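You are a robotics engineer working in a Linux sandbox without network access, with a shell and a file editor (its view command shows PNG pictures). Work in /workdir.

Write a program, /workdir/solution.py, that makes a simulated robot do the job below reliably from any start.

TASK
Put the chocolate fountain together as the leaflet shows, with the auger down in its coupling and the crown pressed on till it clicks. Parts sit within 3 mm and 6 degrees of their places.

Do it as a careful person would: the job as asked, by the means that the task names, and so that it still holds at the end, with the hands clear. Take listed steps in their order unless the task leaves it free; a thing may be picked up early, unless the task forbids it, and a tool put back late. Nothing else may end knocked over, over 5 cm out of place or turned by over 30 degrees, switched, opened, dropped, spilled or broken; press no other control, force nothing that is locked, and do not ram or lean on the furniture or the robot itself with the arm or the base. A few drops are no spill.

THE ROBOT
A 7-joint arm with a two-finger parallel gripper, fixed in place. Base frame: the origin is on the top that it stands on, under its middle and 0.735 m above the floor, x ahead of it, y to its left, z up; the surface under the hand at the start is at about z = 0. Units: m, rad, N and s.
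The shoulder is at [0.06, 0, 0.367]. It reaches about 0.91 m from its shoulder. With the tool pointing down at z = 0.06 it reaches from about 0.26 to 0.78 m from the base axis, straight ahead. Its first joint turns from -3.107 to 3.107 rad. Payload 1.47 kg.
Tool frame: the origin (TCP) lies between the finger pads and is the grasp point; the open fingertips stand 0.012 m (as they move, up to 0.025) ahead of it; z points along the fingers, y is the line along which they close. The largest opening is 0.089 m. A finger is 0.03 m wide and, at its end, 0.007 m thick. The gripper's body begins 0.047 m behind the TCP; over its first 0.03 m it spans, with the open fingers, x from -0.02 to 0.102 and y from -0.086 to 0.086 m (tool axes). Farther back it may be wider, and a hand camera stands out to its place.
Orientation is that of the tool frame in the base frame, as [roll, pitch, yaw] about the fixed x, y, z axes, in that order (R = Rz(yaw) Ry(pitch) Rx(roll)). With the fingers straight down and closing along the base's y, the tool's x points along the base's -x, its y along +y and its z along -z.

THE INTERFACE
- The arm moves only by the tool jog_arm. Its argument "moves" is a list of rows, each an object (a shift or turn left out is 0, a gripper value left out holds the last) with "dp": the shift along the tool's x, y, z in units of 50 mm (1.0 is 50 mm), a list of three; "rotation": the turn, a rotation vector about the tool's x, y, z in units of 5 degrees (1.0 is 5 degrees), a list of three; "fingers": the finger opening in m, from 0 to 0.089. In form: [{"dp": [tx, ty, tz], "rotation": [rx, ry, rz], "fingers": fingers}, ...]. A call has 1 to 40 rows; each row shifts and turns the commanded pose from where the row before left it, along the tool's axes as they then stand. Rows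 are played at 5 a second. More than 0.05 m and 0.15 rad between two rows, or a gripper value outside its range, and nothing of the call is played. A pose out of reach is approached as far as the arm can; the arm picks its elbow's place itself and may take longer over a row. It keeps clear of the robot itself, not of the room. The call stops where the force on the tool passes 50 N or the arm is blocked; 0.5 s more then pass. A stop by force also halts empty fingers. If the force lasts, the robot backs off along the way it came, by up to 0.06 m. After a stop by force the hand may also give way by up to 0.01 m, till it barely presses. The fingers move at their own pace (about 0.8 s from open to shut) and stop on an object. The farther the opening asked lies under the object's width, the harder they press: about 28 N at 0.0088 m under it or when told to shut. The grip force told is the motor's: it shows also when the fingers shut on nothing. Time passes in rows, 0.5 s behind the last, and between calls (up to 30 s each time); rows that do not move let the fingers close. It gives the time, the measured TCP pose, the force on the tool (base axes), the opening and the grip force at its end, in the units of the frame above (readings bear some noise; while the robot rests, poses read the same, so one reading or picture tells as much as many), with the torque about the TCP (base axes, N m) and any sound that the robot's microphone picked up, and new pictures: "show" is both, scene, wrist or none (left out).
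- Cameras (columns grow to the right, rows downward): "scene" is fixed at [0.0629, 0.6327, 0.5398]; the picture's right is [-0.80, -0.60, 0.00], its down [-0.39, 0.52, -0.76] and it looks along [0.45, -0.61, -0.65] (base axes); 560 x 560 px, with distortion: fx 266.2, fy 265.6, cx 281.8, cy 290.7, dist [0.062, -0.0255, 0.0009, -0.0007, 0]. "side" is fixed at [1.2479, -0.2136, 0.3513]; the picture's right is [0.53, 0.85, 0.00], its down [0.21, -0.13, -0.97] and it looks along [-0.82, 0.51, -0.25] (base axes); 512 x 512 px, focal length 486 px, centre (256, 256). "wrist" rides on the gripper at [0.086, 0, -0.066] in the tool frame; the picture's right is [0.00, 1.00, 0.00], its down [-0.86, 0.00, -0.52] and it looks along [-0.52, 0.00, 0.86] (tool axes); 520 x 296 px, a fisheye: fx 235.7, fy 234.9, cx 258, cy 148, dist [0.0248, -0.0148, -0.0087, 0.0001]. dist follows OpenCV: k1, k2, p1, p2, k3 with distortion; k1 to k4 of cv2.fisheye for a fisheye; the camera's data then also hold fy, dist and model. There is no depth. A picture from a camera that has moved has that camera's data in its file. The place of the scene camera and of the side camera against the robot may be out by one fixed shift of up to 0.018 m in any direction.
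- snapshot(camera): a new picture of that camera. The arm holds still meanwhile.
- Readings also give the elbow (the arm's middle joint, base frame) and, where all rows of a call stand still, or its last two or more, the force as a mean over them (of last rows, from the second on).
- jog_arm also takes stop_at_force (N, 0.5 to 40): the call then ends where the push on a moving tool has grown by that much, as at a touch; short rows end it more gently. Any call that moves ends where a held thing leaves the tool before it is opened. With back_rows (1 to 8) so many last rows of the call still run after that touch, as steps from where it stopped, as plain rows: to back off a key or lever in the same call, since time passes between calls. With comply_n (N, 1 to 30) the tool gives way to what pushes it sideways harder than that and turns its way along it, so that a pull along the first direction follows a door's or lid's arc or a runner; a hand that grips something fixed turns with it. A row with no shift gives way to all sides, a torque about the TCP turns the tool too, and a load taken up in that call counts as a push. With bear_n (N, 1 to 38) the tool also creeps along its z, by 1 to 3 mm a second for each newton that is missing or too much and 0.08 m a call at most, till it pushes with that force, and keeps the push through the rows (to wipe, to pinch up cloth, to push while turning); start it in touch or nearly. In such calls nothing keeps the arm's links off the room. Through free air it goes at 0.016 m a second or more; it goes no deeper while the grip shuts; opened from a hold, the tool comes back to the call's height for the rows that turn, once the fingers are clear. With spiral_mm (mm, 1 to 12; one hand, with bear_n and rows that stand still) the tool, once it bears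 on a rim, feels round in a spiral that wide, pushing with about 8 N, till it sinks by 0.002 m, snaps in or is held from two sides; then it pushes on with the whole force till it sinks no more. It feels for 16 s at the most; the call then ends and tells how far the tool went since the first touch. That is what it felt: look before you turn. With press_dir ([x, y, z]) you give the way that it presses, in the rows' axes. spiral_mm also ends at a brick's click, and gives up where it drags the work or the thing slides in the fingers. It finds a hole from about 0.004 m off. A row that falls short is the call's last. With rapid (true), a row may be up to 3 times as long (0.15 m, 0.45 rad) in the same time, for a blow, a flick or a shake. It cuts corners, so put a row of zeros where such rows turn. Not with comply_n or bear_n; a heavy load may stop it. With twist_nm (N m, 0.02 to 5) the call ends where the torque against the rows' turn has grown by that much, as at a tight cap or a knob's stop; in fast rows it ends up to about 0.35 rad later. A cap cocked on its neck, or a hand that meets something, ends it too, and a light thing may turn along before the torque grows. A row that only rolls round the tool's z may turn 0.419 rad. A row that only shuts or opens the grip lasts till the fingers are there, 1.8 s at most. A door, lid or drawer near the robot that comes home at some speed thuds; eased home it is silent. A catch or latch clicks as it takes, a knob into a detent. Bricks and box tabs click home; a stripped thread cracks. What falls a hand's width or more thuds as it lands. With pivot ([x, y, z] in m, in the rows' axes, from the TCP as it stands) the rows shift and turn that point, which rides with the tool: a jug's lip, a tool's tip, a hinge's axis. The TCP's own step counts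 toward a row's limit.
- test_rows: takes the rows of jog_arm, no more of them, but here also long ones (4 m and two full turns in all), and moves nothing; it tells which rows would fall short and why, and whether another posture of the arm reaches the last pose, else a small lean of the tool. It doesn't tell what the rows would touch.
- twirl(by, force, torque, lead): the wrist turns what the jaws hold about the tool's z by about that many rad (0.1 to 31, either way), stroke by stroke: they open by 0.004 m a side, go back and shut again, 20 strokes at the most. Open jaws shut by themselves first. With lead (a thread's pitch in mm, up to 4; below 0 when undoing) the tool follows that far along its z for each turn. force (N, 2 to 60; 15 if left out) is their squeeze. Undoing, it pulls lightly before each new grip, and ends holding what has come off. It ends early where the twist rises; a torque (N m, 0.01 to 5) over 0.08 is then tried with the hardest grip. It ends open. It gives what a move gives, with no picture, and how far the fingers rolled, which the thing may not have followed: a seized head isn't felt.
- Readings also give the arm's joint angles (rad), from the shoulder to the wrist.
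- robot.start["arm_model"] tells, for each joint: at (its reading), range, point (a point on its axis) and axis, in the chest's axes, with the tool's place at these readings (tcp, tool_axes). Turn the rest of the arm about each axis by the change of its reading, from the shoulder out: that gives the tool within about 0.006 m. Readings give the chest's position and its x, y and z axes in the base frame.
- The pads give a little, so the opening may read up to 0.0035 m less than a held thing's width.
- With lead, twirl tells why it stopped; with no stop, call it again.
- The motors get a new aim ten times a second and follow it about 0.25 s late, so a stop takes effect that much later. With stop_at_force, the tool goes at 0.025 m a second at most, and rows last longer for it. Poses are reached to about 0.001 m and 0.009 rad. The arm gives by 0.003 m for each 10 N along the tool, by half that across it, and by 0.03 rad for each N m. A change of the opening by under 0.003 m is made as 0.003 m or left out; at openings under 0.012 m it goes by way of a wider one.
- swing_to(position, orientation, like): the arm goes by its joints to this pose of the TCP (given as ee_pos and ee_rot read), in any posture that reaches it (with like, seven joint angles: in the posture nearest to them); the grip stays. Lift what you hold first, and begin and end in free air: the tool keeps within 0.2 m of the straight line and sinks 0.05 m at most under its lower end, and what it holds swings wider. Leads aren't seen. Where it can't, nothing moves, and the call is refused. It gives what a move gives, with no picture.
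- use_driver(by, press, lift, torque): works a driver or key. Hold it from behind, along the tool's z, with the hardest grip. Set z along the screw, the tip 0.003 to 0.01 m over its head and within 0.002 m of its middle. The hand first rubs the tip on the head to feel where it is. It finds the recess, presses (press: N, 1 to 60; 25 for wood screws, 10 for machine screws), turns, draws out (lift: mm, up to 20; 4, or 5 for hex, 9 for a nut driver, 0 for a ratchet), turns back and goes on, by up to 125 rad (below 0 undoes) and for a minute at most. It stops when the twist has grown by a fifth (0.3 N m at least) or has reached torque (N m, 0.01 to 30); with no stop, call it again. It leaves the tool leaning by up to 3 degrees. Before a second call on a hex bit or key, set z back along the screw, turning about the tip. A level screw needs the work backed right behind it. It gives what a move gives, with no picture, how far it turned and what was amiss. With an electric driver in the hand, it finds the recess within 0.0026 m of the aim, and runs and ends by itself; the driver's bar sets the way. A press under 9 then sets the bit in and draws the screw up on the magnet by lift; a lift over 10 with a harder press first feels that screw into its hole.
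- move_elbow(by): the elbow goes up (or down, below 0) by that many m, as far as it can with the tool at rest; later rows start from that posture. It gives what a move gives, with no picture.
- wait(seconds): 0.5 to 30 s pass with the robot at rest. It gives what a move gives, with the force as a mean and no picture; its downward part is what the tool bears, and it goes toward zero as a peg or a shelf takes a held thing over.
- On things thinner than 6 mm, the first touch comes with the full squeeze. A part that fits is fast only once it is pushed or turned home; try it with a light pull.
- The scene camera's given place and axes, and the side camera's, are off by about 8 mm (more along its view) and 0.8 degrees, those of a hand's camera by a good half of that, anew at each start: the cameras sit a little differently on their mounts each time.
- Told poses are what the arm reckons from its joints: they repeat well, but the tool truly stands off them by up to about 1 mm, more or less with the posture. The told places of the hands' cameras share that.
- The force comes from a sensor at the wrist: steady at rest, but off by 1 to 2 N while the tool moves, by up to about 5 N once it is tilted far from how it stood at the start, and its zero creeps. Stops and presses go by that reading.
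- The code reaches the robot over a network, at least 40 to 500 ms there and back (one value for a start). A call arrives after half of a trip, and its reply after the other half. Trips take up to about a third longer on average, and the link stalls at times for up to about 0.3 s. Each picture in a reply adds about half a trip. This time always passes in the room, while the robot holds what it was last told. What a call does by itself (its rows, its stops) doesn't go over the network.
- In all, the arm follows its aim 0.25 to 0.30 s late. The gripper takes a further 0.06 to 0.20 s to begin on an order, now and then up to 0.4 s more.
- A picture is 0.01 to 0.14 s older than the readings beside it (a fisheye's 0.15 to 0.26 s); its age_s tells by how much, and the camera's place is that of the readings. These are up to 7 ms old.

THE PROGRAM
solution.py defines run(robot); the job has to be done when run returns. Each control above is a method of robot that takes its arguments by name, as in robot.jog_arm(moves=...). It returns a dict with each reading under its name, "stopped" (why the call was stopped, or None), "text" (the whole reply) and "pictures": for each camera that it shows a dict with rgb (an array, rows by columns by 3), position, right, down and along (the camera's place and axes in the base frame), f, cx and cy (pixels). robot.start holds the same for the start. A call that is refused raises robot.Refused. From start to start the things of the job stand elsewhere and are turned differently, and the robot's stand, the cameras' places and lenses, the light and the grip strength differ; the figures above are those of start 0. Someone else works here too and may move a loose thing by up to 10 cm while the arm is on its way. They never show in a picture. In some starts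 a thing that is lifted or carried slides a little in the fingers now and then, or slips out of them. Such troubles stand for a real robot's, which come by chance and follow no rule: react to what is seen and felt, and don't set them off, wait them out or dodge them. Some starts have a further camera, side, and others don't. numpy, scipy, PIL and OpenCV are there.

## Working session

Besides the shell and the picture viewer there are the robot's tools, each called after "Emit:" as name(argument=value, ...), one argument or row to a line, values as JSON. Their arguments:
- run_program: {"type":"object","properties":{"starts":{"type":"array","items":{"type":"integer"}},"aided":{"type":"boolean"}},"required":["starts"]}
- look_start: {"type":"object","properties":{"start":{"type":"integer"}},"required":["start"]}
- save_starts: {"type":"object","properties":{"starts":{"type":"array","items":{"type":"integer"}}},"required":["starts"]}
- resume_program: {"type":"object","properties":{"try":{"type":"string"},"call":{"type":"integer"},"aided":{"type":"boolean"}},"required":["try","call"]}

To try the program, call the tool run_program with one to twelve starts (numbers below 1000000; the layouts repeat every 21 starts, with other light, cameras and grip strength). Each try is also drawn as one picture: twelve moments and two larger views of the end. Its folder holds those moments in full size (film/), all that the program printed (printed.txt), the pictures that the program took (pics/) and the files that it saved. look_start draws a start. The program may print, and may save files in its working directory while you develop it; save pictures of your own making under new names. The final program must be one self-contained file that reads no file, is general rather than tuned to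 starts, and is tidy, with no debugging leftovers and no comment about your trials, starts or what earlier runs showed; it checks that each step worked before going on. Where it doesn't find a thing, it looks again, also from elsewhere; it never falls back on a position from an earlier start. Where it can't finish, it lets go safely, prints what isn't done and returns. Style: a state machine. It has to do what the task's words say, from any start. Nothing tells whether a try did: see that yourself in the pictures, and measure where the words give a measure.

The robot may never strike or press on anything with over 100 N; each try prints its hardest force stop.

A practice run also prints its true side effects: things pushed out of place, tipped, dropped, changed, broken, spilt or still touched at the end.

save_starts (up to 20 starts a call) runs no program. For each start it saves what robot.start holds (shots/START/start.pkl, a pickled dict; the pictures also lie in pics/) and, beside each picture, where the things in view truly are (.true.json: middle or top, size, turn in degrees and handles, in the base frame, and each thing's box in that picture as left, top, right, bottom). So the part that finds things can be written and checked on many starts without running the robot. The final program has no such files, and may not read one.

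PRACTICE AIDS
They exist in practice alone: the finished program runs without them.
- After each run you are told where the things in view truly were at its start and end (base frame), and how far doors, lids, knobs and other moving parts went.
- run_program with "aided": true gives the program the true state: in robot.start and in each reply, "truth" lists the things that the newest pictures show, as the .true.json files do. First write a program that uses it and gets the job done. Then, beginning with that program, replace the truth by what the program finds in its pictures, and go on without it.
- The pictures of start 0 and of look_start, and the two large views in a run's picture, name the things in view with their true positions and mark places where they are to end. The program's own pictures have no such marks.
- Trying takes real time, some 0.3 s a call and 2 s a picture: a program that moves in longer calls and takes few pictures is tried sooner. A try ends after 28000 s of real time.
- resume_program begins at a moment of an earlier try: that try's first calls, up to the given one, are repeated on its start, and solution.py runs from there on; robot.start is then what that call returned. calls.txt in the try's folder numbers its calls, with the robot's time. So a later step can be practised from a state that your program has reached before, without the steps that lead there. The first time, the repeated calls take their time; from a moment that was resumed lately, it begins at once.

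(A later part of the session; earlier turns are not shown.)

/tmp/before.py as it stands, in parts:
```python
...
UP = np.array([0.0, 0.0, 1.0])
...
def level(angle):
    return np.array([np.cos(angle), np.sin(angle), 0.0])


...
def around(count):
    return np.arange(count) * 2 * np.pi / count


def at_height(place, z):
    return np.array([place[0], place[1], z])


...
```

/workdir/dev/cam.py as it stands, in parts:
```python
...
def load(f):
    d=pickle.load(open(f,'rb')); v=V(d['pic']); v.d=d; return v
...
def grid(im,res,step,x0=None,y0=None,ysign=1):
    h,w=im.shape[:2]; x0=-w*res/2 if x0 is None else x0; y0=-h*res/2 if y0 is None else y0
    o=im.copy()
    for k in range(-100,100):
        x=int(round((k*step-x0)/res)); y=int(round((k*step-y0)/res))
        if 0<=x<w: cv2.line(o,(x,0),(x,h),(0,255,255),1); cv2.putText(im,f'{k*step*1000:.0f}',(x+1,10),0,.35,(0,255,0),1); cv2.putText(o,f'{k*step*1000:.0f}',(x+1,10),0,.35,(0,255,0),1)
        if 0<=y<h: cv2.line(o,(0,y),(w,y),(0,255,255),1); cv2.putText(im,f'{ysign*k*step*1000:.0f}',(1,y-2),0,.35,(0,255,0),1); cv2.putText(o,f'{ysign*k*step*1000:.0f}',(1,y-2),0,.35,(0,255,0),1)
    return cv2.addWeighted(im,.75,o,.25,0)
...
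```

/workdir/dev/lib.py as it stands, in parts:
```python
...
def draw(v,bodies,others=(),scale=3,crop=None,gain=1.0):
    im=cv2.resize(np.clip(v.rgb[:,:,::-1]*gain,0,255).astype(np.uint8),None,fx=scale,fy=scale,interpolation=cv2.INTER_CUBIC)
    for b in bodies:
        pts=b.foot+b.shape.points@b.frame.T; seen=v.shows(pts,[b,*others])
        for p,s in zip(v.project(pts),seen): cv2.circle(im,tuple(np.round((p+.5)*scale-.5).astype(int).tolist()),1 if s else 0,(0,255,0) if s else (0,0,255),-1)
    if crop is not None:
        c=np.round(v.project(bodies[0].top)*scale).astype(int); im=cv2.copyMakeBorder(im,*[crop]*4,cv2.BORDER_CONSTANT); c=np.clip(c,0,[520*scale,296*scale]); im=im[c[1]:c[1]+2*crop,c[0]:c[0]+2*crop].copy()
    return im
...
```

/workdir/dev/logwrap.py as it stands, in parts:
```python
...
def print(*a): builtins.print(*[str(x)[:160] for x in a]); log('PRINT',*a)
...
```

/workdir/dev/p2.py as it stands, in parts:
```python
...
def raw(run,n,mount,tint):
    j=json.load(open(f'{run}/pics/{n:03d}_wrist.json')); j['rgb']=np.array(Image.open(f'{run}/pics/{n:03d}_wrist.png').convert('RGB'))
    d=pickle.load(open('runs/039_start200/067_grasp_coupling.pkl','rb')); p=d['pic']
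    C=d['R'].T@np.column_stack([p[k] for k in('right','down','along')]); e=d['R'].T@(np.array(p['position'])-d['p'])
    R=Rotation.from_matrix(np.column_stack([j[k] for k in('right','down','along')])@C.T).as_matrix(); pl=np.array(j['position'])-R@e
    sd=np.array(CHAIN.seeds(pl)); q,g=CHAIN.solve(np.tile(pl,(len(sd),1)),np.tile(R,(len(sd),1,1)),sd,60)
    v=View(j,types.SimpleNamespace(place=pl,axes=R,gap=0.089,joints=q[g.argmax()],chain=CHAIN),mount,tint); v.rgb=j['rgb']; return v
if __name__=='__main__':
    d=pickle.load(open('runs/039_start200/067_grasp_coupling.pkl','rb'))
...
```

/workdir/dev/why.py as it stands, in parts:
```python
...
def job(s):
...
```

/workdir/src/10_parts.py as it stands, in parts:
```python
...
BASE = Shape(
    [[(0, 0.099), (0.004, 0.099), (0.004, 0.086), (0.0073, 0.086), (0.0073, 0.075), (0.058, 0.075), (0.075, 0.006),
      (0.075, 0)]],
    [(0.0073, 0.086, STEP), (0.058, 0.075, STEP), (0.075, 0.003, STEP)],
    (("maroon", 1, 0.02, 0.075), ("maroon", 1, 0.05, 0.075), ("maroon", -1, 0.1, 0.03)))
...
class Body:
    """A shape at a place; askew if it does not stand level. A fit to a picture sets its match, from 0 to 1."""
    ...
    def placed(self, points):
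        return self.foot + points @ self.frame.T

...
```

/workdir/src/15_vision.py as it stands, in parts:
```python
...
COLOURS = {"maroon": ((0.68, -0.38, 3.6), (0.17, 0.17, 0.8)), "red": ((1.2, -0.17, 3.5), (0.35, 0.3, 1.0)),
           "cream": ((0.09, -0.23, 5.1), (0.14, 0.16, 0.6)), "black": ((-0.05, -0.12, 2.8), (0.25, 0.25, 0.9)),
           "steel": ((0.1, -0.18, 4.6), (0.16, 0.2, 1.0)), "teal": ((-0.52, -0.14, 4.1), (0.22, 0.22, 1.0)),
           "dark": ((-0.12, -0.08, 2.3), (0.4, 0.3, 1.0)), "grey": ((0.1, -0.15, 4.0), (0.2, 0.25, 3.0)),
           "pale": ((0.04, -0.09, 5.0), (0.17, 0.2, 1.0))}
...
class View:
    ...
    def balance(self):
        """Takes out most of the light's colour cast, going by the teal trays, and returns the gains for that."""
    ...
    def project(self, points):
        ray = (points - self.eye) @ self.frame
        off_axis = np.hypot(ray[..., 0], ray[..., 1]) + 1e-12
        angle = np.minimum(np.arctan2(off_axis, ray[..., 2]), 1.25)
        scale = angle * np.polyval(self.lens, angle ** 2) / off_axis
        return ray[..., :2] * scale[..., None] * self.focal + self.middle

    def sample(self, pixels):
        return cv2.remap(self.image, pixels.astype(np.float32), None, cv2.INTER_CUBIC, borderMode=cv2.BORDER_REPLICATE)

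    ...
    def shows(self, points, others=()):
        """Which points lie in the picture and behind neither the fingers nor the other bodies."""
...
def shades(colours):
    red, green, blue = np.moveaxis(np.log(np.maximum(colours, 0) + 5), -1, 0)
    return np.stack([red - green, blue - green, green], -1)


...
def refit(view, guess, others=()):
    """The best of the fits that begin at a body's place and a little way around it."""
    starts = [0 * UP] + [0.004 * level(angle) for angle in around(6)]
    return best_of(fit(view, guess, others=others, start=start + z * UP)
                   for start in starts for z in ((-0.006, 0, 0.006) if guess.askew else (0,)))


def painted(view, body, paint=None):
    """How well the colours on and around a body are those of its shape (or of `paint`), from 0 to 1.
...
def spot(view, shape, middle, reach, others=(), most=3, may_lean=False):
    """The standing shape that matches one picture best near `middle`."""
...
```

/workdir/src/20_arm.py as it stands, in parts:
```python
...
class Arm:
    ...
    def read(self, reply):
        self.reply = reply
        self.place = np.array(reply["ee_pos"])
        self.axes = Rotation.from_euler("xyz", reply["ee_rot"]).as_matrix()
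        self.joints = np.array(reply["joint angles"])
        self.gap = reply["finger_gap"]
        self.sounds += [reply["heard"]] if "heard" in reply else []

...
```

View /tmp/a.png

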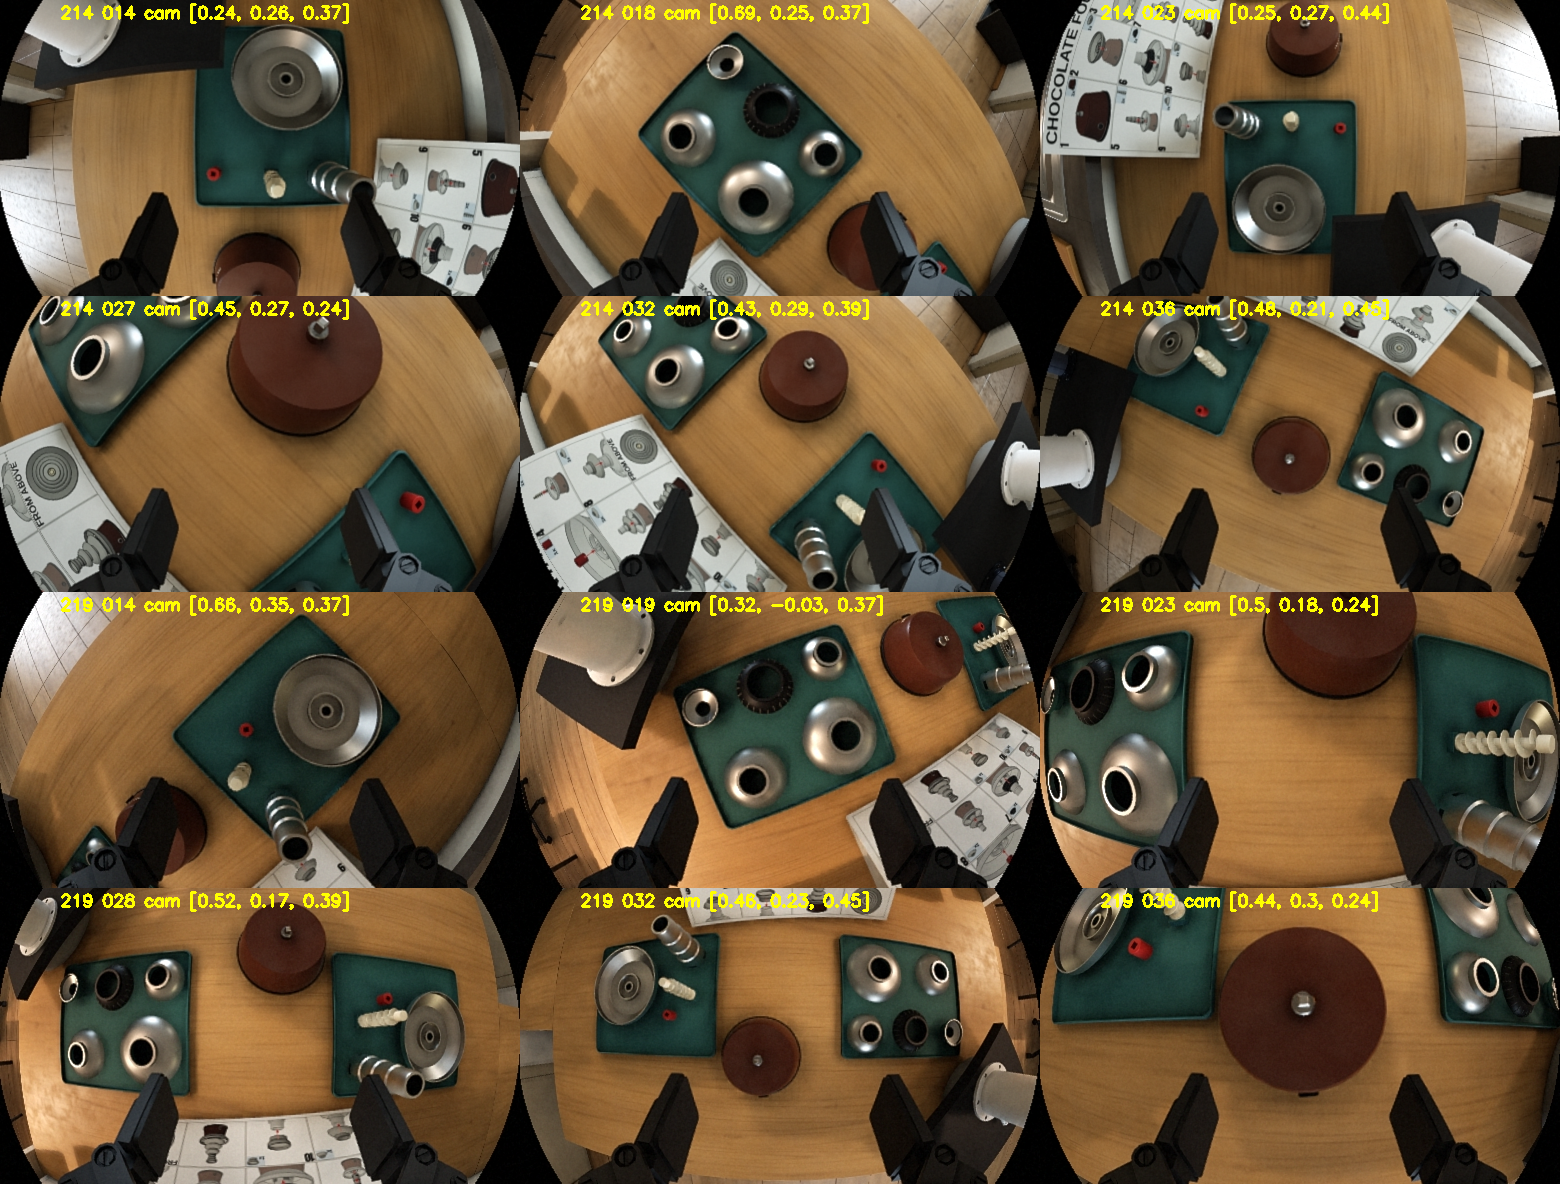

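Emit:
run_program(
  starts=[222,223,224,225,226,227,228,229,230],
)

```text
start 222: the program ran to its end; ended at 436 s after 329 calls; force stops 0; side effects: none; picture: runs/042_start222/film.png
truly, at the start (base frame, m): chocolate fountain base middle [0.49, -0.21, 0.05], turned -180.0 degrees; fountain basin middle [0.812, -0.257, 0.023], turned 180.0 degrees; drive coupling middle [0.697, -0.22, 0.017], turned -138.0 degrees; auger middle [0.66, -0.232, 0.071], turned 180.0 degrees; fountain tower middle [0.66, -0.312, 0.084], turned 180.0 degrees; lump sieve middle [0.214, -0.169, 0.017], turned 180.0 degrees; large tier middle [0.295, -0.287, 0.019], turned 180.0 degrees; medium tier middle [0.145, -0.297, 0.019], turned -180.0 degrees; small tier middle [0.32, -0.162, 0.019], turned -180.0 degrees; fountain crown middle [0.112, -0.167, 0.019], turned -180.0 degrees; tier tray middle [0.22, -0.237, 0.006], turned -180.0 degrees; plug middle [0.08, -0.696, 0.191], turned 0.0 degrees; chocolate fountain leaflet middle [0.468, -0.485, 0.133], turned -178.0 degrees
truly, at the end (base frame, m): chocolate fountain base middle [0.49, -0.21, 0.05], turned -180.0 degrees; fountain basin middle [0.491, -0.21, 0.094], turned 70.0 degrees; drive coupling middle [0.49, -0.21, 0.1], turned -179.0 degrees; auger middle [0.491, -0.21, 0.168], turned -179.0 degrees; fountain tower middle [0.491, -0.21, 0.159], turned 180.0 degrees; lump sieve middle [0.49, -0.21, 0.092], turned -20.0 degrees; large tier middle [0.491, -0.21, 0.127], turned 176.0 degrees; medium tier middle [0.491, -0.21, 0.163], turned 180.0 degrees; small tier middle [0.491, -0.21, 0.199], turned -150.0 degrees; fountain crown middle [0.491, -0.21, 0.244], turned 128.0 degrees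; chocolate fountain leaflet middle [0.468, -0.485, 0.133], turned -178.0 degrees; tier tray middle [0.22, -0.237, 0.006], turned -180.0 degrees
truly, parts that move: kitchen tap lever turns from 0 (shut) to 40 (open) degrees: -0 at the start, -0 to -0 on the way, -0 at the end
The fountain is together and its crown has clicked.

start 223: the program ran to its end; ended at 612 s after 377 calls; force stops 0; side effects: none; picture: runs/042_start223/film.png
truly, at the start (base frame, m): chocolate fountain base middle [0.49, -0.21, 0.05], turned -180.0 degrees; fountain basin middle [0.812, -0.257, 0.023], turned 180.0 degrees; drive coupling middle [0.718, -0.149, 0.017], turned 66.0 degrees; auger middle [0.66, -0.232, 0.071], turned 180.0 degrees; fountain tower middle [0.66, -0.312, 0.084], turned 180.0 degrees; lump sieve middle [0.214, -0.169, 0.017], turned 180.0 degrees; large tier middle [0.295, -0.287, 0.019], turned 180.0 degrees; medium tier middle [0.145, -0.297, 0.019], turned -180.0 degrees; small tier middle [0.32, -0.162, 0.019], turned -180.0 degrees; fountain crown middle [0.112, -0.167, 0.019], turned -180.0 degrees; chocolate fountain leaflet middle [0.45, -0.489, 0.133], turned -176.0 degrees; tier tray middle [0.22, -0.237, 0.006], turned -180.0 degrees; plug middle [0.08, -0.696, 0.191], turned 0.0 degrees; kitchen tap spout middle [0.427, -0.746, 0.448], turned to 0.0 degrees (shut 0.0, open 60.0); kitchen tap lever middle [0.523, -0.725, 0.247], turned to -0.0 degrees (shut 0.0, open 40.0)
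truly, at the end (base frame, m): chocolate fountain base middle [0.49, -0.21, 0.05], turned 180.0 degrees; fountain basin middle [0.491, -0.21, 0.094], turned 74.0 degrees; drive coupling middle [0.49, -0.21, 0.1], turned 91.0 degrees; auger middle [0.491, -0.209, 0.168], turned -179.0 degrees; fountain tower middle [0.491, -0.21, 0.159], turned 178.0 degrees; lump sieve middle [0.491, -0.21, 0.092], turned -14.0 degrees; large tier middle [0.491, -0.211, 0.127], turned 177.0 degrees; medium tier middle [0.491, -0.21, 0.164], turned 165.0 degrees; small tier middle [0.491, -0.21, 0.199], turned -152.0 degrees; fountain crown middle [0.491, -0.21, 0.244], turned 136.0 degrees; chocolate fountain leaflet middle [0.45, -0.489, 0.133], turned -176.0 degrees; tier tray middle [0.22, -0.237, 0.006], turned -180.0 degrees
truly, parts that move: kitchen tap spout turns from 0 (shut) to 60 (open) degrees: 0 at the start, 0 to 0 on the way, 0 at the end; kitchen tap lever turns from 0 (shut) to 40 (open) degrees: -0 at the start, -0 to -0 on the way, -0 at the end
carry, medium tier: a swing was stopped: the held thing left the tool; the commanded pose is now the measured one
The fountain is together and its crown has clicked.

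start 224: the program ran to its end; ended at 551 s after 348 calls; force stops 0; side effects: none; picture: runs/042_start224/film.png
truly, at the start (base frame, m): chocolate fountain base middle [0.495, 0.198, 0.05], turned -135.0 degrees; fountain basin middle [0.771, 0.416, 0.023], turned -135.0 degrees; drive coupling middle [0.633, 0.463, 0.017], turned -28.0 degrees; auger middle [0.646, 0.325, 0.071], turned -135.0 degrees; fountain tower middle [0.703, 0.269, 0.084], turned -135.0 degrees; lump sieve middle [0.271, 0.032, 0.017], turned -135.0 degrees; large tier middle [0.412, 0.006, 0.019], turned -135.0 degrees; medium tier middle [0.313, -0.108, 0.019], turned -135.0 degrees; small tier middle [0.341, 0.112, 0.019], turned -135.0 degrees; fountain crown middle [0.197, -0.039, 0.019], turned -135.0 degrees; tier tray middle [0.323, -0.012, 0.006], turned -135.0 degrees
truly, at the end (base frame, m): chocolate fountain base middle [0.53, 0.238, 0.05], turned -135.0 degrees; fountain basin middle [0.531, 0.238, 0.094], turned -178.0 degrees; drive coupling middle [0.531, 0.238, 0.1], turned -44.0 degrees; auger middle [0.531, 0.238, 0.168], turned -134.0 degrees; fountain tower middle [0.532, 0.238, 0.159], turned -145.0 degrees; lump sieve middle [0.531, 0.238, 0.092], turned 75.0 degrees; large tier middle [0.532, 0.238, 0.128], turned -180.0 degrees; medium tier middle [0.532, 0.238, 0.164], turned -149.0 degrees; small tier middle [0.532, 0.238, 0.2], turned -148.0 degrees; fountain crown middle [0.532, 0.238, 0.244], turned 159.0 degrees; chocolate fountain leaflet middle [0.76, 0.071, 0.133], turned -132.0 degrees; basin tray middle [0.72, 0.393, 0.008], turned -135.0 degrees; tier tray middle [0.323, -0.012, 0.006], turned -135.0 degrees
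truly, parts that move: kitchen tap lever turns from 0 (shut) to 40 (open) degrees: -0 at the start, -0 to -0 on the way, -0 at the end; kitchen tap spout turns from 0 (shut) to 60 (open) degrees: 0 at the start, 0 to 0 on the way, 0 at the end
The fountain is together and its crown has clicked.

start 225: the program ran to its end; ended at 606 s after 410 calls; force stops 0; side effects: none; picture: runs/042_start225/film.png
truly, at the start (base frame, m): chocolate fountain base middle [0.49, -0.21, 0.05], turned -180.0 degrees; fountain basin middle [0.812, -0.257, 0.023], turned 180.0 degrees; drive coupling middle [0.688, -0.174, 0.017], turned -158.0 degrees; auger middle [0.66, -0.232, 0.071], turned 180.0 degrees; fountain tower middle [0.66, -0.312, 0.084], turned 180.0 degrees; lump sieve middle [0.214, -0.169, 0.017], turned 180.0 degrees; large tier middle [0.295, -0.287, 0.019], turned 180.0 degrees; medium tier middle [0.145, -0.297, 0.019], turned -180.0 degrees; small tier middle [0.32, -0.162, 0.019], turned -180.0 degrees; fountain crown middle [0.112, -0.167, 0.019], turned -180.0 degrees; tier tray middle [0.22, -0.237, 0.006], turned -180.0 degrees
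truly, at the end (base frame, m): chocolate fountain base middle [0.49, -0.21, 0.05], turned -180.0 degrees; fountain basin middle [0.49, -0.21, 0.094], turned 69.0 degrees; drive coupling middle [0.49, -0.21, 0.1], turned 178.0 degrees; auger middle [0.49, -0.21, 0.168], turned 176.0 degrees; fountain tower middle [0.491, -0.211, 0.159], turned -160.0 degrees; lump sieve middle [0.49, -0.212, 0.092], turned -15.0 degrees; large tier middle [0.49, -0.211, 0.128], turned -140.0 degrees; medium tier middle [0.491, -0.211, 0.164], turned 180.0 degrees; small tier middle [0.491, -0.211, 0.2], turned -150.0 degrees; fountain crown middle [0.491, -0.211, 0.244], turned 135.0 degrees; chocolate fountain leaflet middle [0.518, -0.493, 0.133], turned -179.0 degrees; tier tray middle [0.22, -0.237, 0.006], turned -180.0 degrees
truly, parts that move: kitchen tap spout turns from 0 (shut) to 60 (open) degrees: 0 at the start, 0 to 0 on the way, 0 at the end
grasp, drive coupling: it has moved
lift, tower: it slid in the fingers
carry, large tier: a swing was stopped: the held thing left the tool; the commanded pose is now the measured one
The fountain is together and its crown has clicked.

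start 226: the program ran to its end; ended at 314 s after 177 calls; force stops 0; side effects: none; picture: runs/042_start226/film.png
truly, at the start (base frame, m): chocolate fountain base middle [0.509, -0.141, 0.05], turned -45.0 degrees; fountain basin middle [0.293, 0.132, 0.023], turned -44.0 degrees; drive coupling middle [0.31, -0.055, 0.017], turned 136.0 degrees; auger middle [0.384, 0.008, 0.071], turned -44.0 degrees; fountain tower middle [0.44, 0.065, 0.084], turned -44.0 degrees; lump sieve middle [0.675, -0.366, 0.017], turned -45.0 degrees; large tier middle [0.701, -0.225, 0.019], turned -45.0 degrees; medium tier middle [0.815, -0.324, 0.019], turned -45.0 degrees; small tier middle [0.595, -0.296, 0.019], turned -45.0 degrees; fountain crown middle [0.738, -0.426, 0.019], turned -48.0 degrees; chocolate fountain leaflet middle [0.656, 0.093, 0.133], turned -44.0 degrees; basin tray middle [0.316, 0.081, 0.008], turned -44.0 degrees; kitchen tap lever middle [0.85, 0.246, 0.247], turned to -0.0 degrees (shut 0.0, open 40.0)
truly, at the end (base frame, m): chocolate fountain base middle [0.509, -0.141, 0.05], turned -45.0 degrees; fountain basin middle [0.293, 0.132, 0.023], turned -44.0 degrees; drive coupling middle [0.31, -0.055, 0.017], turned 136.0 degrees; auger middle [0.384, 0.008, 0.071], turned -44.0 degrees; fountain tower middle [0.44, 0.065, 0.084], turned -44.0 degrees; lump sieve middle [0.675, -0.366, 0.017], turned -45.0 degrees; large tier middle [0.701, -0.225, 0.019], turned -45.0 degrees; medium tier middle [0.815, -0.324, 0.019], turned -45.0 degrees; small tier middle [0.595, -0.296, 0.019], turned -45.0 degrees; fountain crown middle [0.738, -0.426, 0.019], turned -48.0 degrees
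truly, parts that move: kitchen tap lever turns from 0 (shut) to 40 (open) degrees: -0 at the start, -0 to -0 on the way, -0 at the end
survey, basin: the base is not to be seen
survey, basin: the base is not to be seen
survey, basin: the base is not to be seen
survey, basin: the base is not to be seen
survey, basin: the base is not to be seen
survey, basin: the base is not to be seen
survey, basin: the base is not to be seen
survey, basin: the base is not to be seen
survey, basin: the base is not to be seen
Not done: the basin is not fitted, the drive coupling is not fitted, the auger is not fitted, the tower is not fitted, the lump sieve is not fitted, the large tier is not fitted, the medium tier is not fitted, the small tier is not fitted, the crown is not fitted

start 227: the program ran to its end; ended at 464 s after 329 calls; force stops 0; side effects: none; picture: runs/042_start227/film.png
truly, at the start (base frame, m): chocolate fountain base middle [0.46, 0.26, 0.05], turned 0.0 degrees; fountain basin middle [0.117, 0.307, 0.023], turned -1.0 degrees; drive coupling middle [0.268, 0.182, 0.017], turned 106.0 degrees; auger middle [0.269, 0.28, 0.071], turned -1.0 degrees; fountain tower middle [0.27, 0.36, 0.084], turned -1.0 degrees; lump sieve middle [0.738, 0.211, 0.017], turned 2.0 degrees; large tier middle [0.652, 0.325, 0.019], turned 2.0 degrees; medium tier middle [0.801, 0.342, 0.019], turned 2.0 degrees; small tier middle [0.632, 0.2, 0.019], turned 2.0 degrees; fountain crown middle [0.828, 0.23, 0.019], turned -97.0 degrees; chocolate fountain leaflet middle [0.418, 0.528, 0.133], turned 1.0 degrees; tier tray middle [0.729, 0.279, 0.006], turned 2.0 degrees
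truly, at the end (base frame, m): chocolate fountain base middle [0.46, 0.26, 0.05], turned 0.0 degrees; fountain basin middle [0.46, 0.26, 0.094], turned -107.0 degrees; drive coupling middle [0.46, 0.26, 0.1], turned 90.0 degrees; auger middle [0.46, 0.26, 0.168], turned -89.0 degrees; fountain tower middle [0.461, 0.26, 0.159], turned -27.0 degrees; lump sieve middle [0.461, 0.259, 0.092], turned 75.0 degrees; large tier middle [0.461, 0.26, 0.128], turned 12.0 degrees; medium tier middle [0.461, 0.26, 0.164], turned 28.0 degrees; small tier middle [0.461, 0.26, 0.2], turned 50.0 degrees; fountain crown middle [0.461, 0.26, 0.244], turned 38.0 degrees; chocolate fountain leaflet middle [0.418, 0.528, 0.133], turned 1.0 degrees; tier tray middle [0.729, 0.279, 0.006], turned 2.0 degrees
truly, parts that move: kitchen tap lever turns from 0 (shut) to 40 (open) degrees: -0 at the start, -0 to -0 on the way, -0 at the end
The fountain is together and its crown has clicked.

start 228: the program ran to its end; ended at 522 s after 339 calls; force stops 0; side effects: none; picture: runs/042_start228/film.png
truly, at the start (base frame, m): chocolate fountain base middle [0.49, -0.21, 0.05], turned -180.0 degrees; fountain basin middle [0.834, -0.244, 0.023], turned -177.0 degrees; drive coupling middle [0.714, -0.235, 0.017], turned -82.0 degrees; auger middle [0.681, -0.226, 0.071], turned -177.0 degrees; fountain tower middle [0.684, -0.306, 0.084], turned -177.0 degrees; lump sieve middle [0.214, -0.169, 0.017], turned 180.0 degrees; large tier middle [0.295, -0.287, 0.019], turned 180.0 degrees; medium tier middle [0.145, -0.297, 0.019], turned -180.0 degrees; small tier middle [0.32, -0.162, 0.019], turned -180.0 degrees; fountain crown middle [0.112, -0.167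, 0.019], turned -180.0 degrees; plug middle [0.08, -0.696, 0.191], turned 0.0 degrees; chocolate fountain leaflet middle [0.513, -0.493, 0.133], turned 175.0 degrees; tier tray middle [0.22, -0.237, 0.006], turned -180.0 degrees
truly, at the end (base frame, m): chocolate fountain base middle [0.49, -0.21, 0.05], turned 180.0 degrees; fountain basin middle [0.49, -0.21, 0.094], turned 62.0 degrees; drive coupling middle [0.49, -0.21, 0.1], turned -90.0 degrees; auger middle [0.49, -0.21, 0.168], turned 180.0 degrees; fountain tower middle [0.491, -0.211, 0.159], turned 174.0 degrees; lump sieve middle [0.491, -0.211, 0.092], turned -18.0 degrees; large tier middle [0.491, -0.211, 0.127], turned 143.0 degrees; medium tier middle [0.491, -0.211, 0.164], turned -87.0 degrees; small tier middle [0.491, -0.211, 0.2], turned 162.0 degrees; fountain crown middle [0.491, -0.211, 0.244], turned 134.0 degrees; chocolate fountain leaflet middle [0.513, -0.493, 0.133], turned 175.0 degrees; tier tray middle [0.22, -0.237, 0.006], turned 180.0 degrees
The fountain is together and its crown has clicked.

start 229: the program ran to its end; ended at 464 s after 325 calls; force stops 0; side effects: none; picture: runs/042_start229/film.png
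truly, at the start (base frame, m): chocolate fountain base middle [0.509, -0.141, 0.05], turned -45.0 degrees; fountain basin middle [0.315, 0.119, 0.023], turned -45.0 degrees; drive coupling middle [0.301, -0.047, 0.017], turned 171.0 degrees; auger middle [0.404, -0.006, 0.071], turned -45.0 degrees; fountain tower middle [0.461, 0.051, 0.084], turned -45.0 degrees; lump sieve middle [0.669, -0.367, 0.017], turned -46.0 degrees; large tier middle [0.697, -0.227, 0.019], turned -46.0 degrees; medium tier middle [0.809, -0.328, 0.019], turned -46.0 degrees; small tier middle [0.59, -0.296, 0.019], turned -46.0 degrees; fountain crown middle [0.738, -0.442, 0.019], turned -46.0 degrees; basin tray middle [0.337, 0.069, 0.008], turned -45.0 degrees; chocolate fountain leaflet middle [0.691, 0.077, 0.133], turned -42.0 degrees
truly, at the end (base frame, m): chocolate fountain base middle [0.509, -0.141, 0.05], turned -45.0 degrees; fountain basin middle [0.509, -0.141, 0.094], turned -50.0 degrees; drive coupling middle [0.509, -0.141, 0.1], turned 133.0 degrees; auger middle [0.509, -0.141, 0.168], turned -47.0 degrees; fountain tower middle [0.51, -0.142, 0.159], turned -109.0 degrees; lump sieve middle [0.509, -0.141, 0.092], turned 15.0 degrees; large tier middle [0.51, -0.142, 0.127], turned -46.0 degrees; medium tier middle [0.51, -0.142, 0.163], turned -16.0 degrees; small tier middle [0.51, -0.142, 0.2], turned -1.0 degrees; fountain crown middle [0.51, -0.142, 0.244], turned 98.0 degrees; chocolate fountain leaflet middle [0.691, 0.077, 0.133], turned -42.0 degrees; tier tray middle [0.714, -0.316, 0.006], turned -46.0 degrees; basin tray middle [0.337, 0.069, 0.008], turned -45.0 degrees
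truly, parts that move: kitchen tap lever turns from 0 (shut) to 40 (open) degrees: -0 at the start, -0 to -0 on the way, -0 at the end; kitchen tap spout turns from 0 (shut) to 60 (open) degrees: 0 at the start, 0 to 0 on the way, 0 at the end
The fountain is together and its crown has clicked.

start 230: the program ran to its end; ended at 463 s after 357 calls; force stops 0; side effects: none; picture: runs/042_start230/film.png
truly, at the start (base frame, m): chocolate fountain base middle [0.46, 0.26, 0.05], turned 0.0 degrees; fountain basin middle [0.138, 0.307, 0.023], turned 0.0 degrees; drive coupling middle [0.252, 0.224, 0.017], turned 117.0 degrees; auger middle [0.29, 0.282, 0.071], turned 0.0 degrees; fountain tower middle [0.29, 0.362, 0.084], turned 0.0 degrees; lump sieve middle [0.736, 0.219, 0.017], turned 0.0 degrees; large tier middle [0.655, 0.337, 0.019], turned 0.0 degrees; medium tier middle [0.805, 0.347, 0.019], turned 0.0 degrees; small tier middle [0.63, 0.212, 0.019], turned 0.0 degrees; fountain crown middle [0.838, 0.217, 0.019], turned 0.0 degrees
truly, at the end (base frame, m): chocolate fountain base middle [0.453, 0.199, 0.05], turned -1.0 degrees; fountain basin middle [0.453, 0.198, 0.094], turned -95.0 degrees; drive coupling middle [0.453, 0.198, 0.1], turned 89.0 degrees; auger middle [0.453, 0.198, 0.168], turned -2.0 degrees; fountain tower middle [0.454, 0.198, 0.159], turned -45.0 degrees; lump sieve middle [0.453, 0.198, 0.092], turned 55.0 degrees; large tier middle [0.454, 0.198, 0.128], turned -11.0 degrees; medium tier middle [0.454, 0.198, 0.164], turned 25.0 degrees; small tier middle [0.454, 0.198, 0.2], turned 30.0 degrees; fountain crown middle [0.454, 0.198, 0.244], turned 29.0 degrees; basin tray middle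 [0.19, 0.287, 0.008], turned 0.0 degrees
truly, parts that move: kitchen tap lever turns from 0 (shut) to 40 (open) degrees: -0 at the start, -0 to -0 on the way, -0 at the end
lift, auger: it slid in the fingers
The fountain is together and its crown has clicked.
```

```bash
cd /workdir && ls runs/042_start226/pics | grep wrist.png | head -12 | tr '\n' ' '; cat > dev/p6.py <<'E'
exec(open('dev/p2.py').read().replace("if __name__=='__main__':","if 0:"))
run='runs/042_start226'; ns=[int(f[-13:-10]) for f in sorted(glob.glob(run+'/pics/*_wrist.png'))[1:7]]
tint=np.ones(3); ims=[]; T=np.array([0.509,-0.141,0])
for n in ns:
    v=raw(run,n,np.zeros(13),tint); g=v.balance(); tint=tint*g
    b=spot(v,BASE,at_height(v.eye,0),0.5); c=spot(v,BASE,T,0.02); f=refit(v,Body(BASE,c.foot))
    pts=c.placed(np.array([0.035*level(a)+0.075*UP for a in around(24)]))
    print(n,v.eye,'tint',tint,'best',b.foot,round(b.match,2),'true',c.foot,round(c.match,2),round(f.match,2),round(painted(v,f),2),np.median(shades(v.sample(v.project(pts)[None])[0]),0))
    ims.append(draw(v,[b],scale=1.5))
grid(ims,2)
E
OMP_NUM_THREADS=1 python dev/p6.py
```

```text
000_wrist.png 005_wrist.png 011_wrist.png 016_wrist.png 020_wrist.png 030_wrist.png 036_wrist.png 041_wrist.png 045_wrist.png 055_wrist.png 061_wrist.png 066_wrist.png 5 [ 0.31 -0.04  0.62] tint [0.94 1.   0.9 ] best [ 0.51 -0.13 -0.  ] 0.14 true [ 0.51 -0.13 -0.  ] 0.14 0.57 0.25 [ 0.39 -0.32  3.76]
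11 [ 0.28 -0.33  0.62] tint [0.75 1.   0.84] best [ 0.5  -0.14 -0.  ] 0.0 true [ 0.5  -0.14 -0.  ] 0.0 0.58 0.0 [ 0.25 -0.44  3.6 ]
16 [0.38 0.22 0.62] tint [0.65 1.   0.89] best [ 0.51 -0.13 -0.  ] 0.0 true [ 0.51 -0.13 -0.  ] 0.0 0.63 0.0 [-0.09 -0.27  4.06]
20 [ 0.48 -0.15  0.62] tint [0.57 1.   1.02] best [ 0.51 -0.13 -0.  ] 0.0 true [ 0.51 -0.13 -0.  ] 0.0 0.42 0.0 [-0.02 -0.25  3.72]
30 [ 0.31 -0.04  0.62] tint [0.56 1.   1.02] best [ 0.51 -0.13 -0.  ] 0.0 true [ 0.49 -0.13 -0.  ] 0.0 0.21 0.0 [-0.08 -0.22  3.75]
36 [ 0.28 -0.33  0.62] tint [0.53 1.   1.1 ] best [ 0.51 -0.13 -0.  ] 0.0 true [ 0.51 -0.13 -0.  ] 0.0 0.52 0.0 [-0.05 -0.23  3.61]
```

View /tmp/a.png

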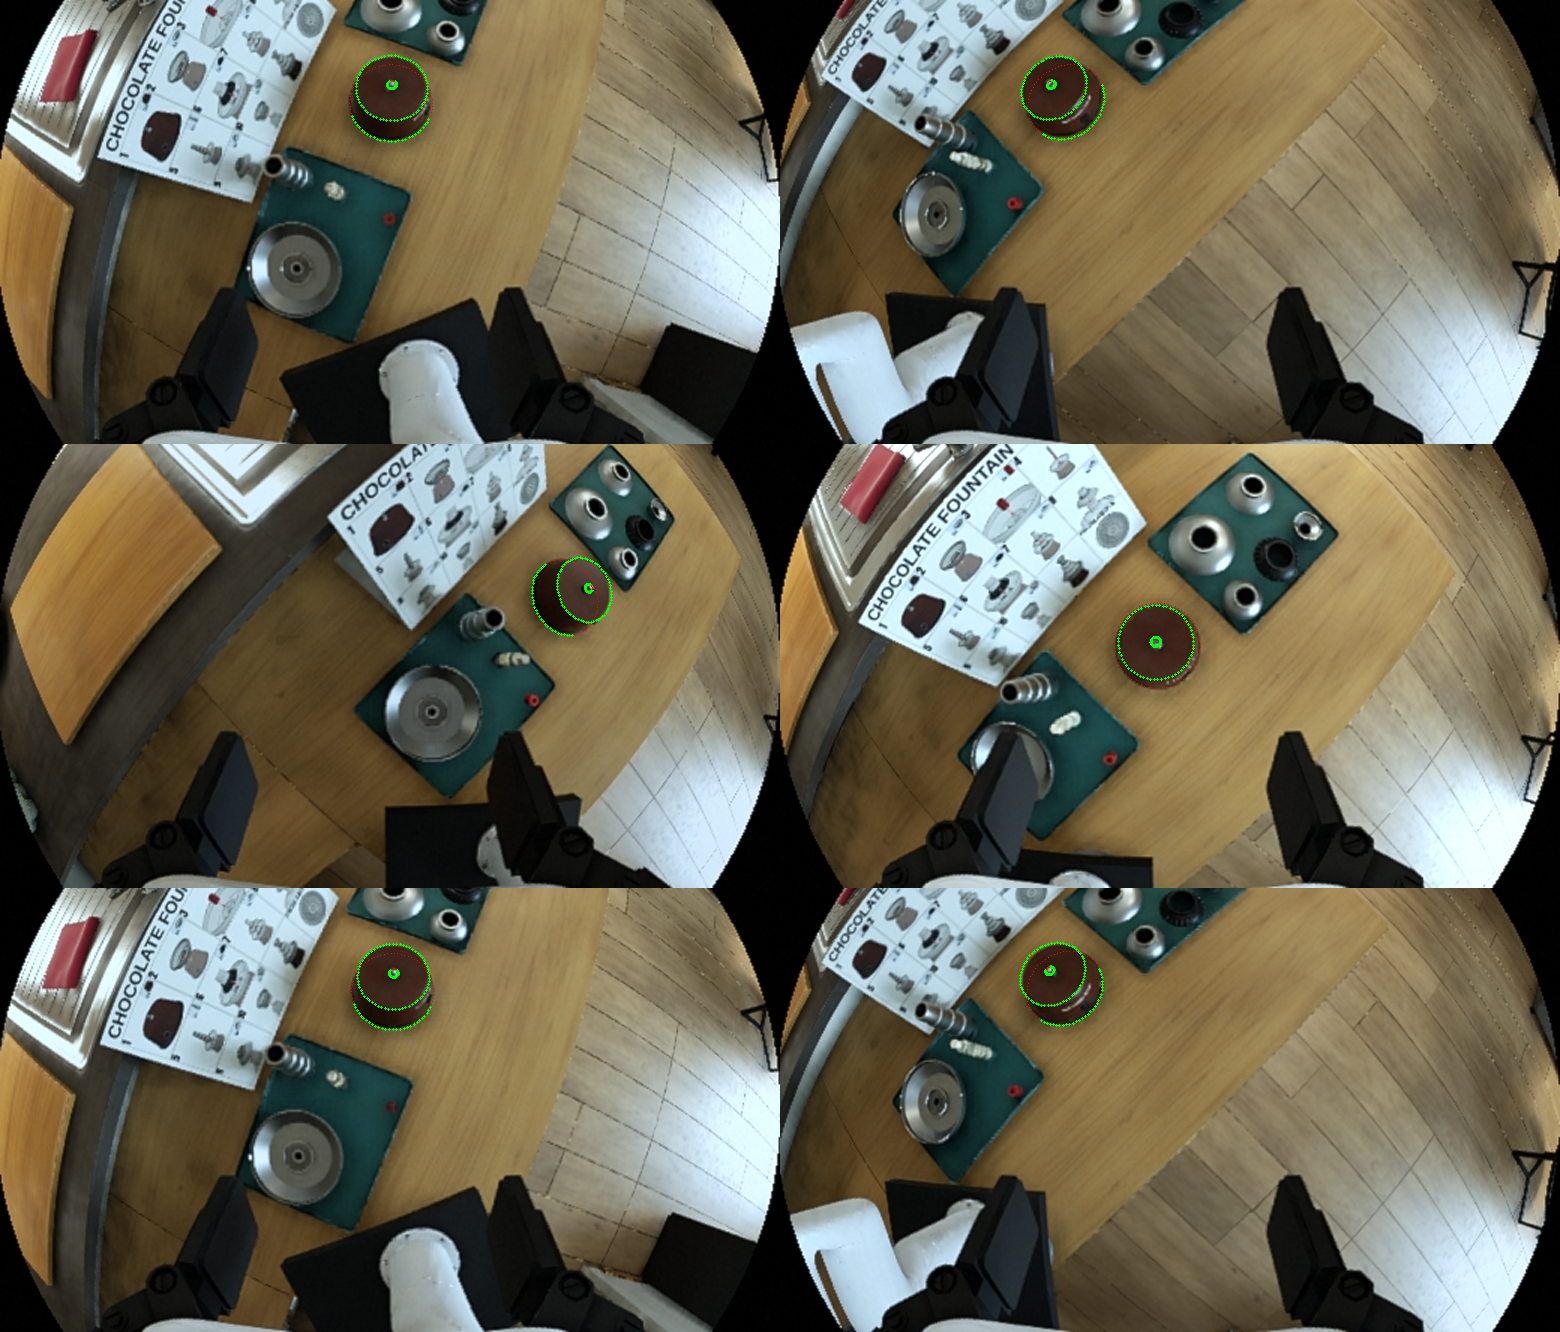

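```bash
cd /workdir && cat > dev/p7.py <<'E'
exec(open('dev/p2.py').read().replace("if __name__=='__main__':","if 0:"))
AX={s:job(s).axis for s in range(21)}; D={}
for run in sorted(glob.glob('runs/0*')):
    s=int(run.split('start')[1]); fs=sorted(glob.glob(run+'/pics/*_wrist.json'))[1:2]
    if not fs or json.load(open(fs[0]))['position'][2]<0.58: continue
    v=raw(run,int(fs[0].split('/')[-1].split('_')[0]),np.zeros(13),np.ones(3)); D[s]=(run,v,at_height(AX[s%21],0))
pickle.dump(D,open('/tmp/firsts.pkl','wb')); print(len(D))
rows=[]
for s,(run,v,T) in D.items():
    sh=shades(cv2.GaussianBlur(v.image,(0,0),1.3)); r,b,g=np.moveaxis(sh,-1,0)
    old=(r<-0.15)&(g>3.2); lit=g>3.2
    green=r+0.5*b; q=np.percentile(r[lit],1.5); new=lit&(r<q+0.2)
    pts=T+np.array([0.035*level(a)+0.075*UP for a in around(24)]); m=np.median(shades(v.sample(v.project(pts)[None])[0]),0)
    rows.append((s,old.mean(),np.median(r[old]),np.median(b[old]),q,new.mean(),np.median(r[new]),np.median(b[new]),np.median(g[new]),*m))
R=np.array(rows); np.set_printoptions(threshold=9999)
o=np.argsort(-np.abs(R[:,2]-R[:,6])); print(R[o[:16]]); print('mean',R.mean(0)); print('sd',R.std(0)); print('min',R.min(0)); print('max',R.max(0))
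for nm,i in(('old',2),('new',6)):
  for k in (0.5,0.7,0.85,1.0):
    x=R[:,9]+k*(-0.52-R[:,i]); y=R[:,10]+k*(-0.14-R[:,i+1]); print(nm,k,np.array([x.mean(),x.std(),x.min(),x.max()]),np.array([y.mean(),y.std(),y.min(),y.max()]))
E
OMP_NUM_THREADS=1 python dev/p7.py
```

```text
73
[[226.     0.08  -0.44   0.01  -0.81   0.03  -0.81  -0.     4.05   0.45  -0.23   3.77]
 [133.     0.07  -0.41   0.03  -0.76   0.02  -0.77   0.03   3.8    0.61  -0.27   3.36]
 [ 91.     0.05  -0.47  -0.11  -0.7    0.02  -0.7   -0.1    3.76   0.69  -0.4    3.26]
 [143.     0.05  -0.43  -0.03  -0.66   0.03  -0.65  -0.05   4.03   0.63  -0.36   3.44]
 [210.     0.04  -0.48  -0.08  -0.65   0.02  -0.67  -0.08   3.95   0.68  -0.38   3.39]
 [217.     0.05  -0.49  -0.09  -0.66   0.02  -0.66  -0.08   4.1    0.7   -0.4    3.65]
 [ 84.     0.03  -0.46  -0.07  -0.59   0.02  -0.64  -0.07   3.89   0.71  -0.36   3.43]
 [130.     0.04  -0.54  -0.08  -0.69   0.02  -0.71  -0.08   3.97   0.62  -0.34   3.36]
 [209.     0.04  -0.55  -0.09  -0.7    0.02  -0.71  -0.09   3.81   0.64  -0.38   3.38]
 [ 67.     0.04  -0.5   -0.16  -0.64   0.02  -0.65  -0.15   3.87   0.71  -0.45   3.34]
 [ 92.     0.03  -0.51  -0.08  -0.63   0.02  -0.65  -0.08   3.95   0.68  -0.38   3.41]
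 [ 87.     0.05  -0.53  -0.03  -0.68   0.03  -0.67  -0.02   3.89   0.66  -0.28   3.44]
 [ 80.     0.04  -0.47  -0.1   -0.57   0.02  -0.59  -0.1    3.99   0.67  -0.36   3.44]
 [ 63.     0.04  -0.42  -0.04  -0.54   0.02  -0.54  -0.05   3.93   0.74  -0.31   3.39]
 [125.     0.04  -0.53  -0.15  -0.63   0.02  -0.64  -0.15   4.04   0.65  -0.43   3.55]
 [ 83.     0.03  -0.51  -0.14  -0.6    0.02  -0.61  -0.14   3.96   0.71  -0.41   3.48]]
mean [154.52   0.04  -0.51  -0.13  -0.59   0.03  -0.58  -0.12   3.96   0.68  -0.38   3.51]
sd [56.4   0.01  0.07  0.05  0.08  0.    0.09  0.05  0.13  0.08  0.06  0.23]
min [62.    0.03 -0.68 -0.25 -0.81  0.02 -0.81 -0.24  3.69  0.34 -0.53  3.11]
max [230.     0.08  -0.37   0.03  -0.37   0.04  -0.37   0.03   4.33   0.81  -0.2    4.23]
old 0.5 [0.67 0.09 0.35 0.8 ] [-0.39  0.05 -0.5  -0.22]
old 0.7 [0.67 0.1  0.36 0.82] [-0.39  0.05 -0.48 -0.22]
old 0.85 [0.67 0.1  0.35 0.83] [-0.39  0.05 -0.47 -0.22]
old 1.0 [0.66 0.11 0.33 0.85] [-0.4   0.05 -0.47 -0.22]
new 0.5 [0.7  0.09 0.38 0.82] [-0.39  0.05 -0.5  -0.22]
new 0.7 [0.72 0.09 0.37 0.84] [-0.39  0.05 -0.49 -0.22]
new 0.85 [0.72 0.1  0.36 0.86] [-0.4   0.05 -0.48 -0.22]
new 1.0 [0.73 0.11 0.35 0.88] [-0.4   0.05 -0.47 -0.22]
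```

```bash
cd /workdir && cat > dev/p8.py <<'E'
exec(open('dev/p2.py').read().replace("if __name__=='__main__':","if 0:"))
D=pickle.load(open('/tmp/firsts.pkl','rb')); JJ={s:job(s) for s in range(21)}
def old(v):
    r,b,g=np.moveaxis(shades(cv2.GaussianBlur(v.image,(0,0),1.3)),-1,0); t=(r<-0.15)&(g>3.2)
    return np.exp(0.7*np.array([-0.52-np.median(r[t]),0,-0.14-np.median(b[t])]))
def mk(kr,kb,w=0.2):
    def f(v):
        r,b,g=np.moveaxis(shades(cv2.GaussianBlur(v.image,(0,0),1.3)),-1,0); lit=g>3.2; t=lit&(r<np.percentile(r[lit],1.5)+w)
        return np.exp(np.array([kr*(-0.58-np.median(r[t])),0,kb*(-0.13-np.median(b[t]))]))
    return f
def col(v,pts,top=False):
    pts=pts[v.shows(pts)]
    if len(pts)<5: return np.full(3,np.nan)
    s=shades(v.sample(v.project(pts)[None])[0])
    return np.median(s[s[:,2]>=np.median(s[:,2])] if top else s,0)
for nm,f in dict(none=lambda v:np.ones(3),old=old,n3=mk(.3,.7),n5=mk(.5,.7),n6=mk(.6,.8),n7=mk(.7,.9)).items():
    R=[]
    for s,(run,v,T) in D.items():
        im=v.image.copy(); g=f(v); v.image=im*np.float32(g); J=JJ[s%21]; back=J.leaflet[1]
        m=col(v,T+np.array([0.035*level(a)+0.075*UP for a in around(24)]))
        p=col(v,np.array([J.leaflet[0]+d*(0.5*back+UP)+w*np.cross(back,UP) for d in np.linspace(.05,.2,8) for w in np.linspace(-.1,.1,9)]),True)
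        b=J.loose.get('basin'); st=col(v,b.placed(np.array([.045*level(a) for a in around(24)]))) if b else np.full(3,np.nan)
        b=J.loose.get('drive coupling'); te=col(v,b.placed(np.array([.025*level(a) for a in around(24)]))) if b else np.full(3,np.nan)
        R.append([m,p,st,te]); v.image=im
    R=np.array(R); print(nm)
    for i,c in enumerate(('maroon','pale','steel','teal')):
        z=np.linalg.norm((R[:,i]-COLOURS[c][0])/COLOURS[c][1],axis=1); o=np.argsort(-np.nan_to_num(z))[:5]
        print('  ',c,np.nanmean(R[:,i],0),np.nanstd(R[:,i],0),[(list(D)[k],round(float(z[k]),1)) for k in o])
    if nm=='n5': o=np.argsort(R[:,0,0])[:8]; print([(list(D)[k],R[k,0].round(2).tolist()) for k in o])
E
OMP_NUM_THREADS=1 python dev/p8.py
```

```text
none
   maroon [ 0.68 -0.38  3.51] [0.08 0.06 0.23] [(64, 2.4), (127, 1.9), (211, 1.8), (85, 1.7), (226, 1.6)]
   pale [-0.   -0.04  5.27] [0.04 0.04 0.12] [(226, 1.3), (64, 1.2), (87, 1.0), (143, 1.0), (133, 0.9)]
   steel [ 0.12 -0.22  4.32] [0.05 0.05 0.18] [(124, 1.2), (136, 1.2), (224, 0.9), (83, 0.8), (67, 0.8)]
   teal [-0.51 -0.12  3.95] [0.24 0.06 0.16] [(131, 4.2), (136, 3.6), (140, 3.1), (84, 2.4), (81, 1.8)]
old
   maroon [ 0.67 -0.39  3.51] [0.09 0.05 0.23] [(64, 2.2), (211, 2.2), (127, 2.1), (85, 1.7), (226, 1.7)]
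   pale [-0.01 -0.04  5.27] [0.05 0.02 0.12] [(226, 1.4), (143, 1.2), (133, 1.1), (64, 1.0), (224, 1.0)]
   steel [ 0.11 -0.23  4.32] [0.06 0.04 0.18] [(124, 1.5), (226, 1.1), (224, 0.9), (136, 0.9), (133, 0.9)]
   teal [-0.51 -0.13  3.95] [0.22 0.04 0.16] [(131, 3.9), (136, 3.3), (140, 2.8), (84, 2.2), (81, 1.8)]
n3
   maroon [ 0.68 -0.39  3.51] [0.08 0.05 0.23] [(64, 2.3), (211, 2.1), (127, 2.0), (85, 1.8), (226, 1.1)]
   pale [-0.   -0.04  5.27] [0.03 0.02 0.12] [(64, 1.1), (224, 1.0), (226, 0.8), (201, 0.8), (80, 0.8)]
   steel [ 0.12 -0.23  4.32] [0.04 0.04 0.18] [(124, 1.3), (136, 1.0), (224, 0.9), (67, 0.9), (83, 0.9)]
   teal [-0.51 -0.13  3.95] [0.23 0.04 0.16] [(131, 4.0), (136, 3.4), (140, 2.9), (84, 2.5), (210, 1.8)]
n5
   maroon [ 0.67 -0.39  3.51] [0.09 0.05 0.23] [(64, 2.3), (211, 2.2), (127, 2.1), (85, 1.8), (228, 1.0)]
   pale [-0.   -0.04  5.27] [0.03 0.02 0.12] [(64, 1.1), (224, 1.0), (201, 0.8), (140, 0.8), (80, 0.8)]
   steel [ 0.12 -0.23  4.32] [0.05 0.04 0.18] [(124, 1.3), (224, 1.0), (136, 0.9), (67, 0.9), (83, 0.9)]
   teal [-0.51 -0.13  3.95] [0.23 0.04 0.16] [(131, 3.9), (136, 3.3), (140, 2.7), (84, 2.5), (133, 2.0)]
[(64, [0.35, -0.23, 4.23]), (211, [0.36, -0.24, 4.17]), (127, [0.38, -0.21, 4.16]), (85, [0.41, -0.26, 4.04]), (226, [0.55, -0.3, 3.77]), (137, [0.59, -0.35, 3.91]), (218, [0.61, -0.37, 3.41]), (86, [0.62, -0.4, 3.53])]
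n6
   maroon [ 0.67 -0.39  3.51] [0.09 0.05 0.23] [(211, 2.3), (64, 2.3), (127, 2.2), (85, 1.9), (228, 0.9)]
   pale [-0.   -0.04  5.27] [0.04 0.03 0.12] [(64, 1.1), (224, 1.1), (140, 0.9), (201, 0.8), (80, 0.7)]
   steel [ 0.12 -0.23  4.32] [0.05 0.04 0.18] [(124, 1.3), (224, 1.0), (67, 0.9), (83, 0.9), (136, 0.9)]
   teal [-0.51 -0.13  3.95] [0.22 0.04 0.16] [(131, 3.9), (136, 3.3), (140, 2.7), (84, 2.5), (133, 2.0)]
n7
   maroon [ 0.67 -0.39  3.51] [0.09 0.05 0.23] [(211, 2.3), (127, 2.3), (64, 2.2), (85, 1.9), (228, 0.9)]
   pale [-0.   -0.04  5.27] [0.04 0.03 0.12] [(224, 1.1), (64, 1.1), (140, 1.0), (201, 0.9), (206, 0.8)]
   steel [ 0.12 -0.23  4.32] [0.06 0.04 0.18] [(124, 1.3), (224, 1.0), (67, 1.0), (83, 0.9), (209, 0.9)]
   teal [-0.51 -0.13  3.95] [0.22 0.04 0.16] [(131, 3.8), (136, 3.2), (140, 2.6), (84, 2.6), (133, 2.1)]
```

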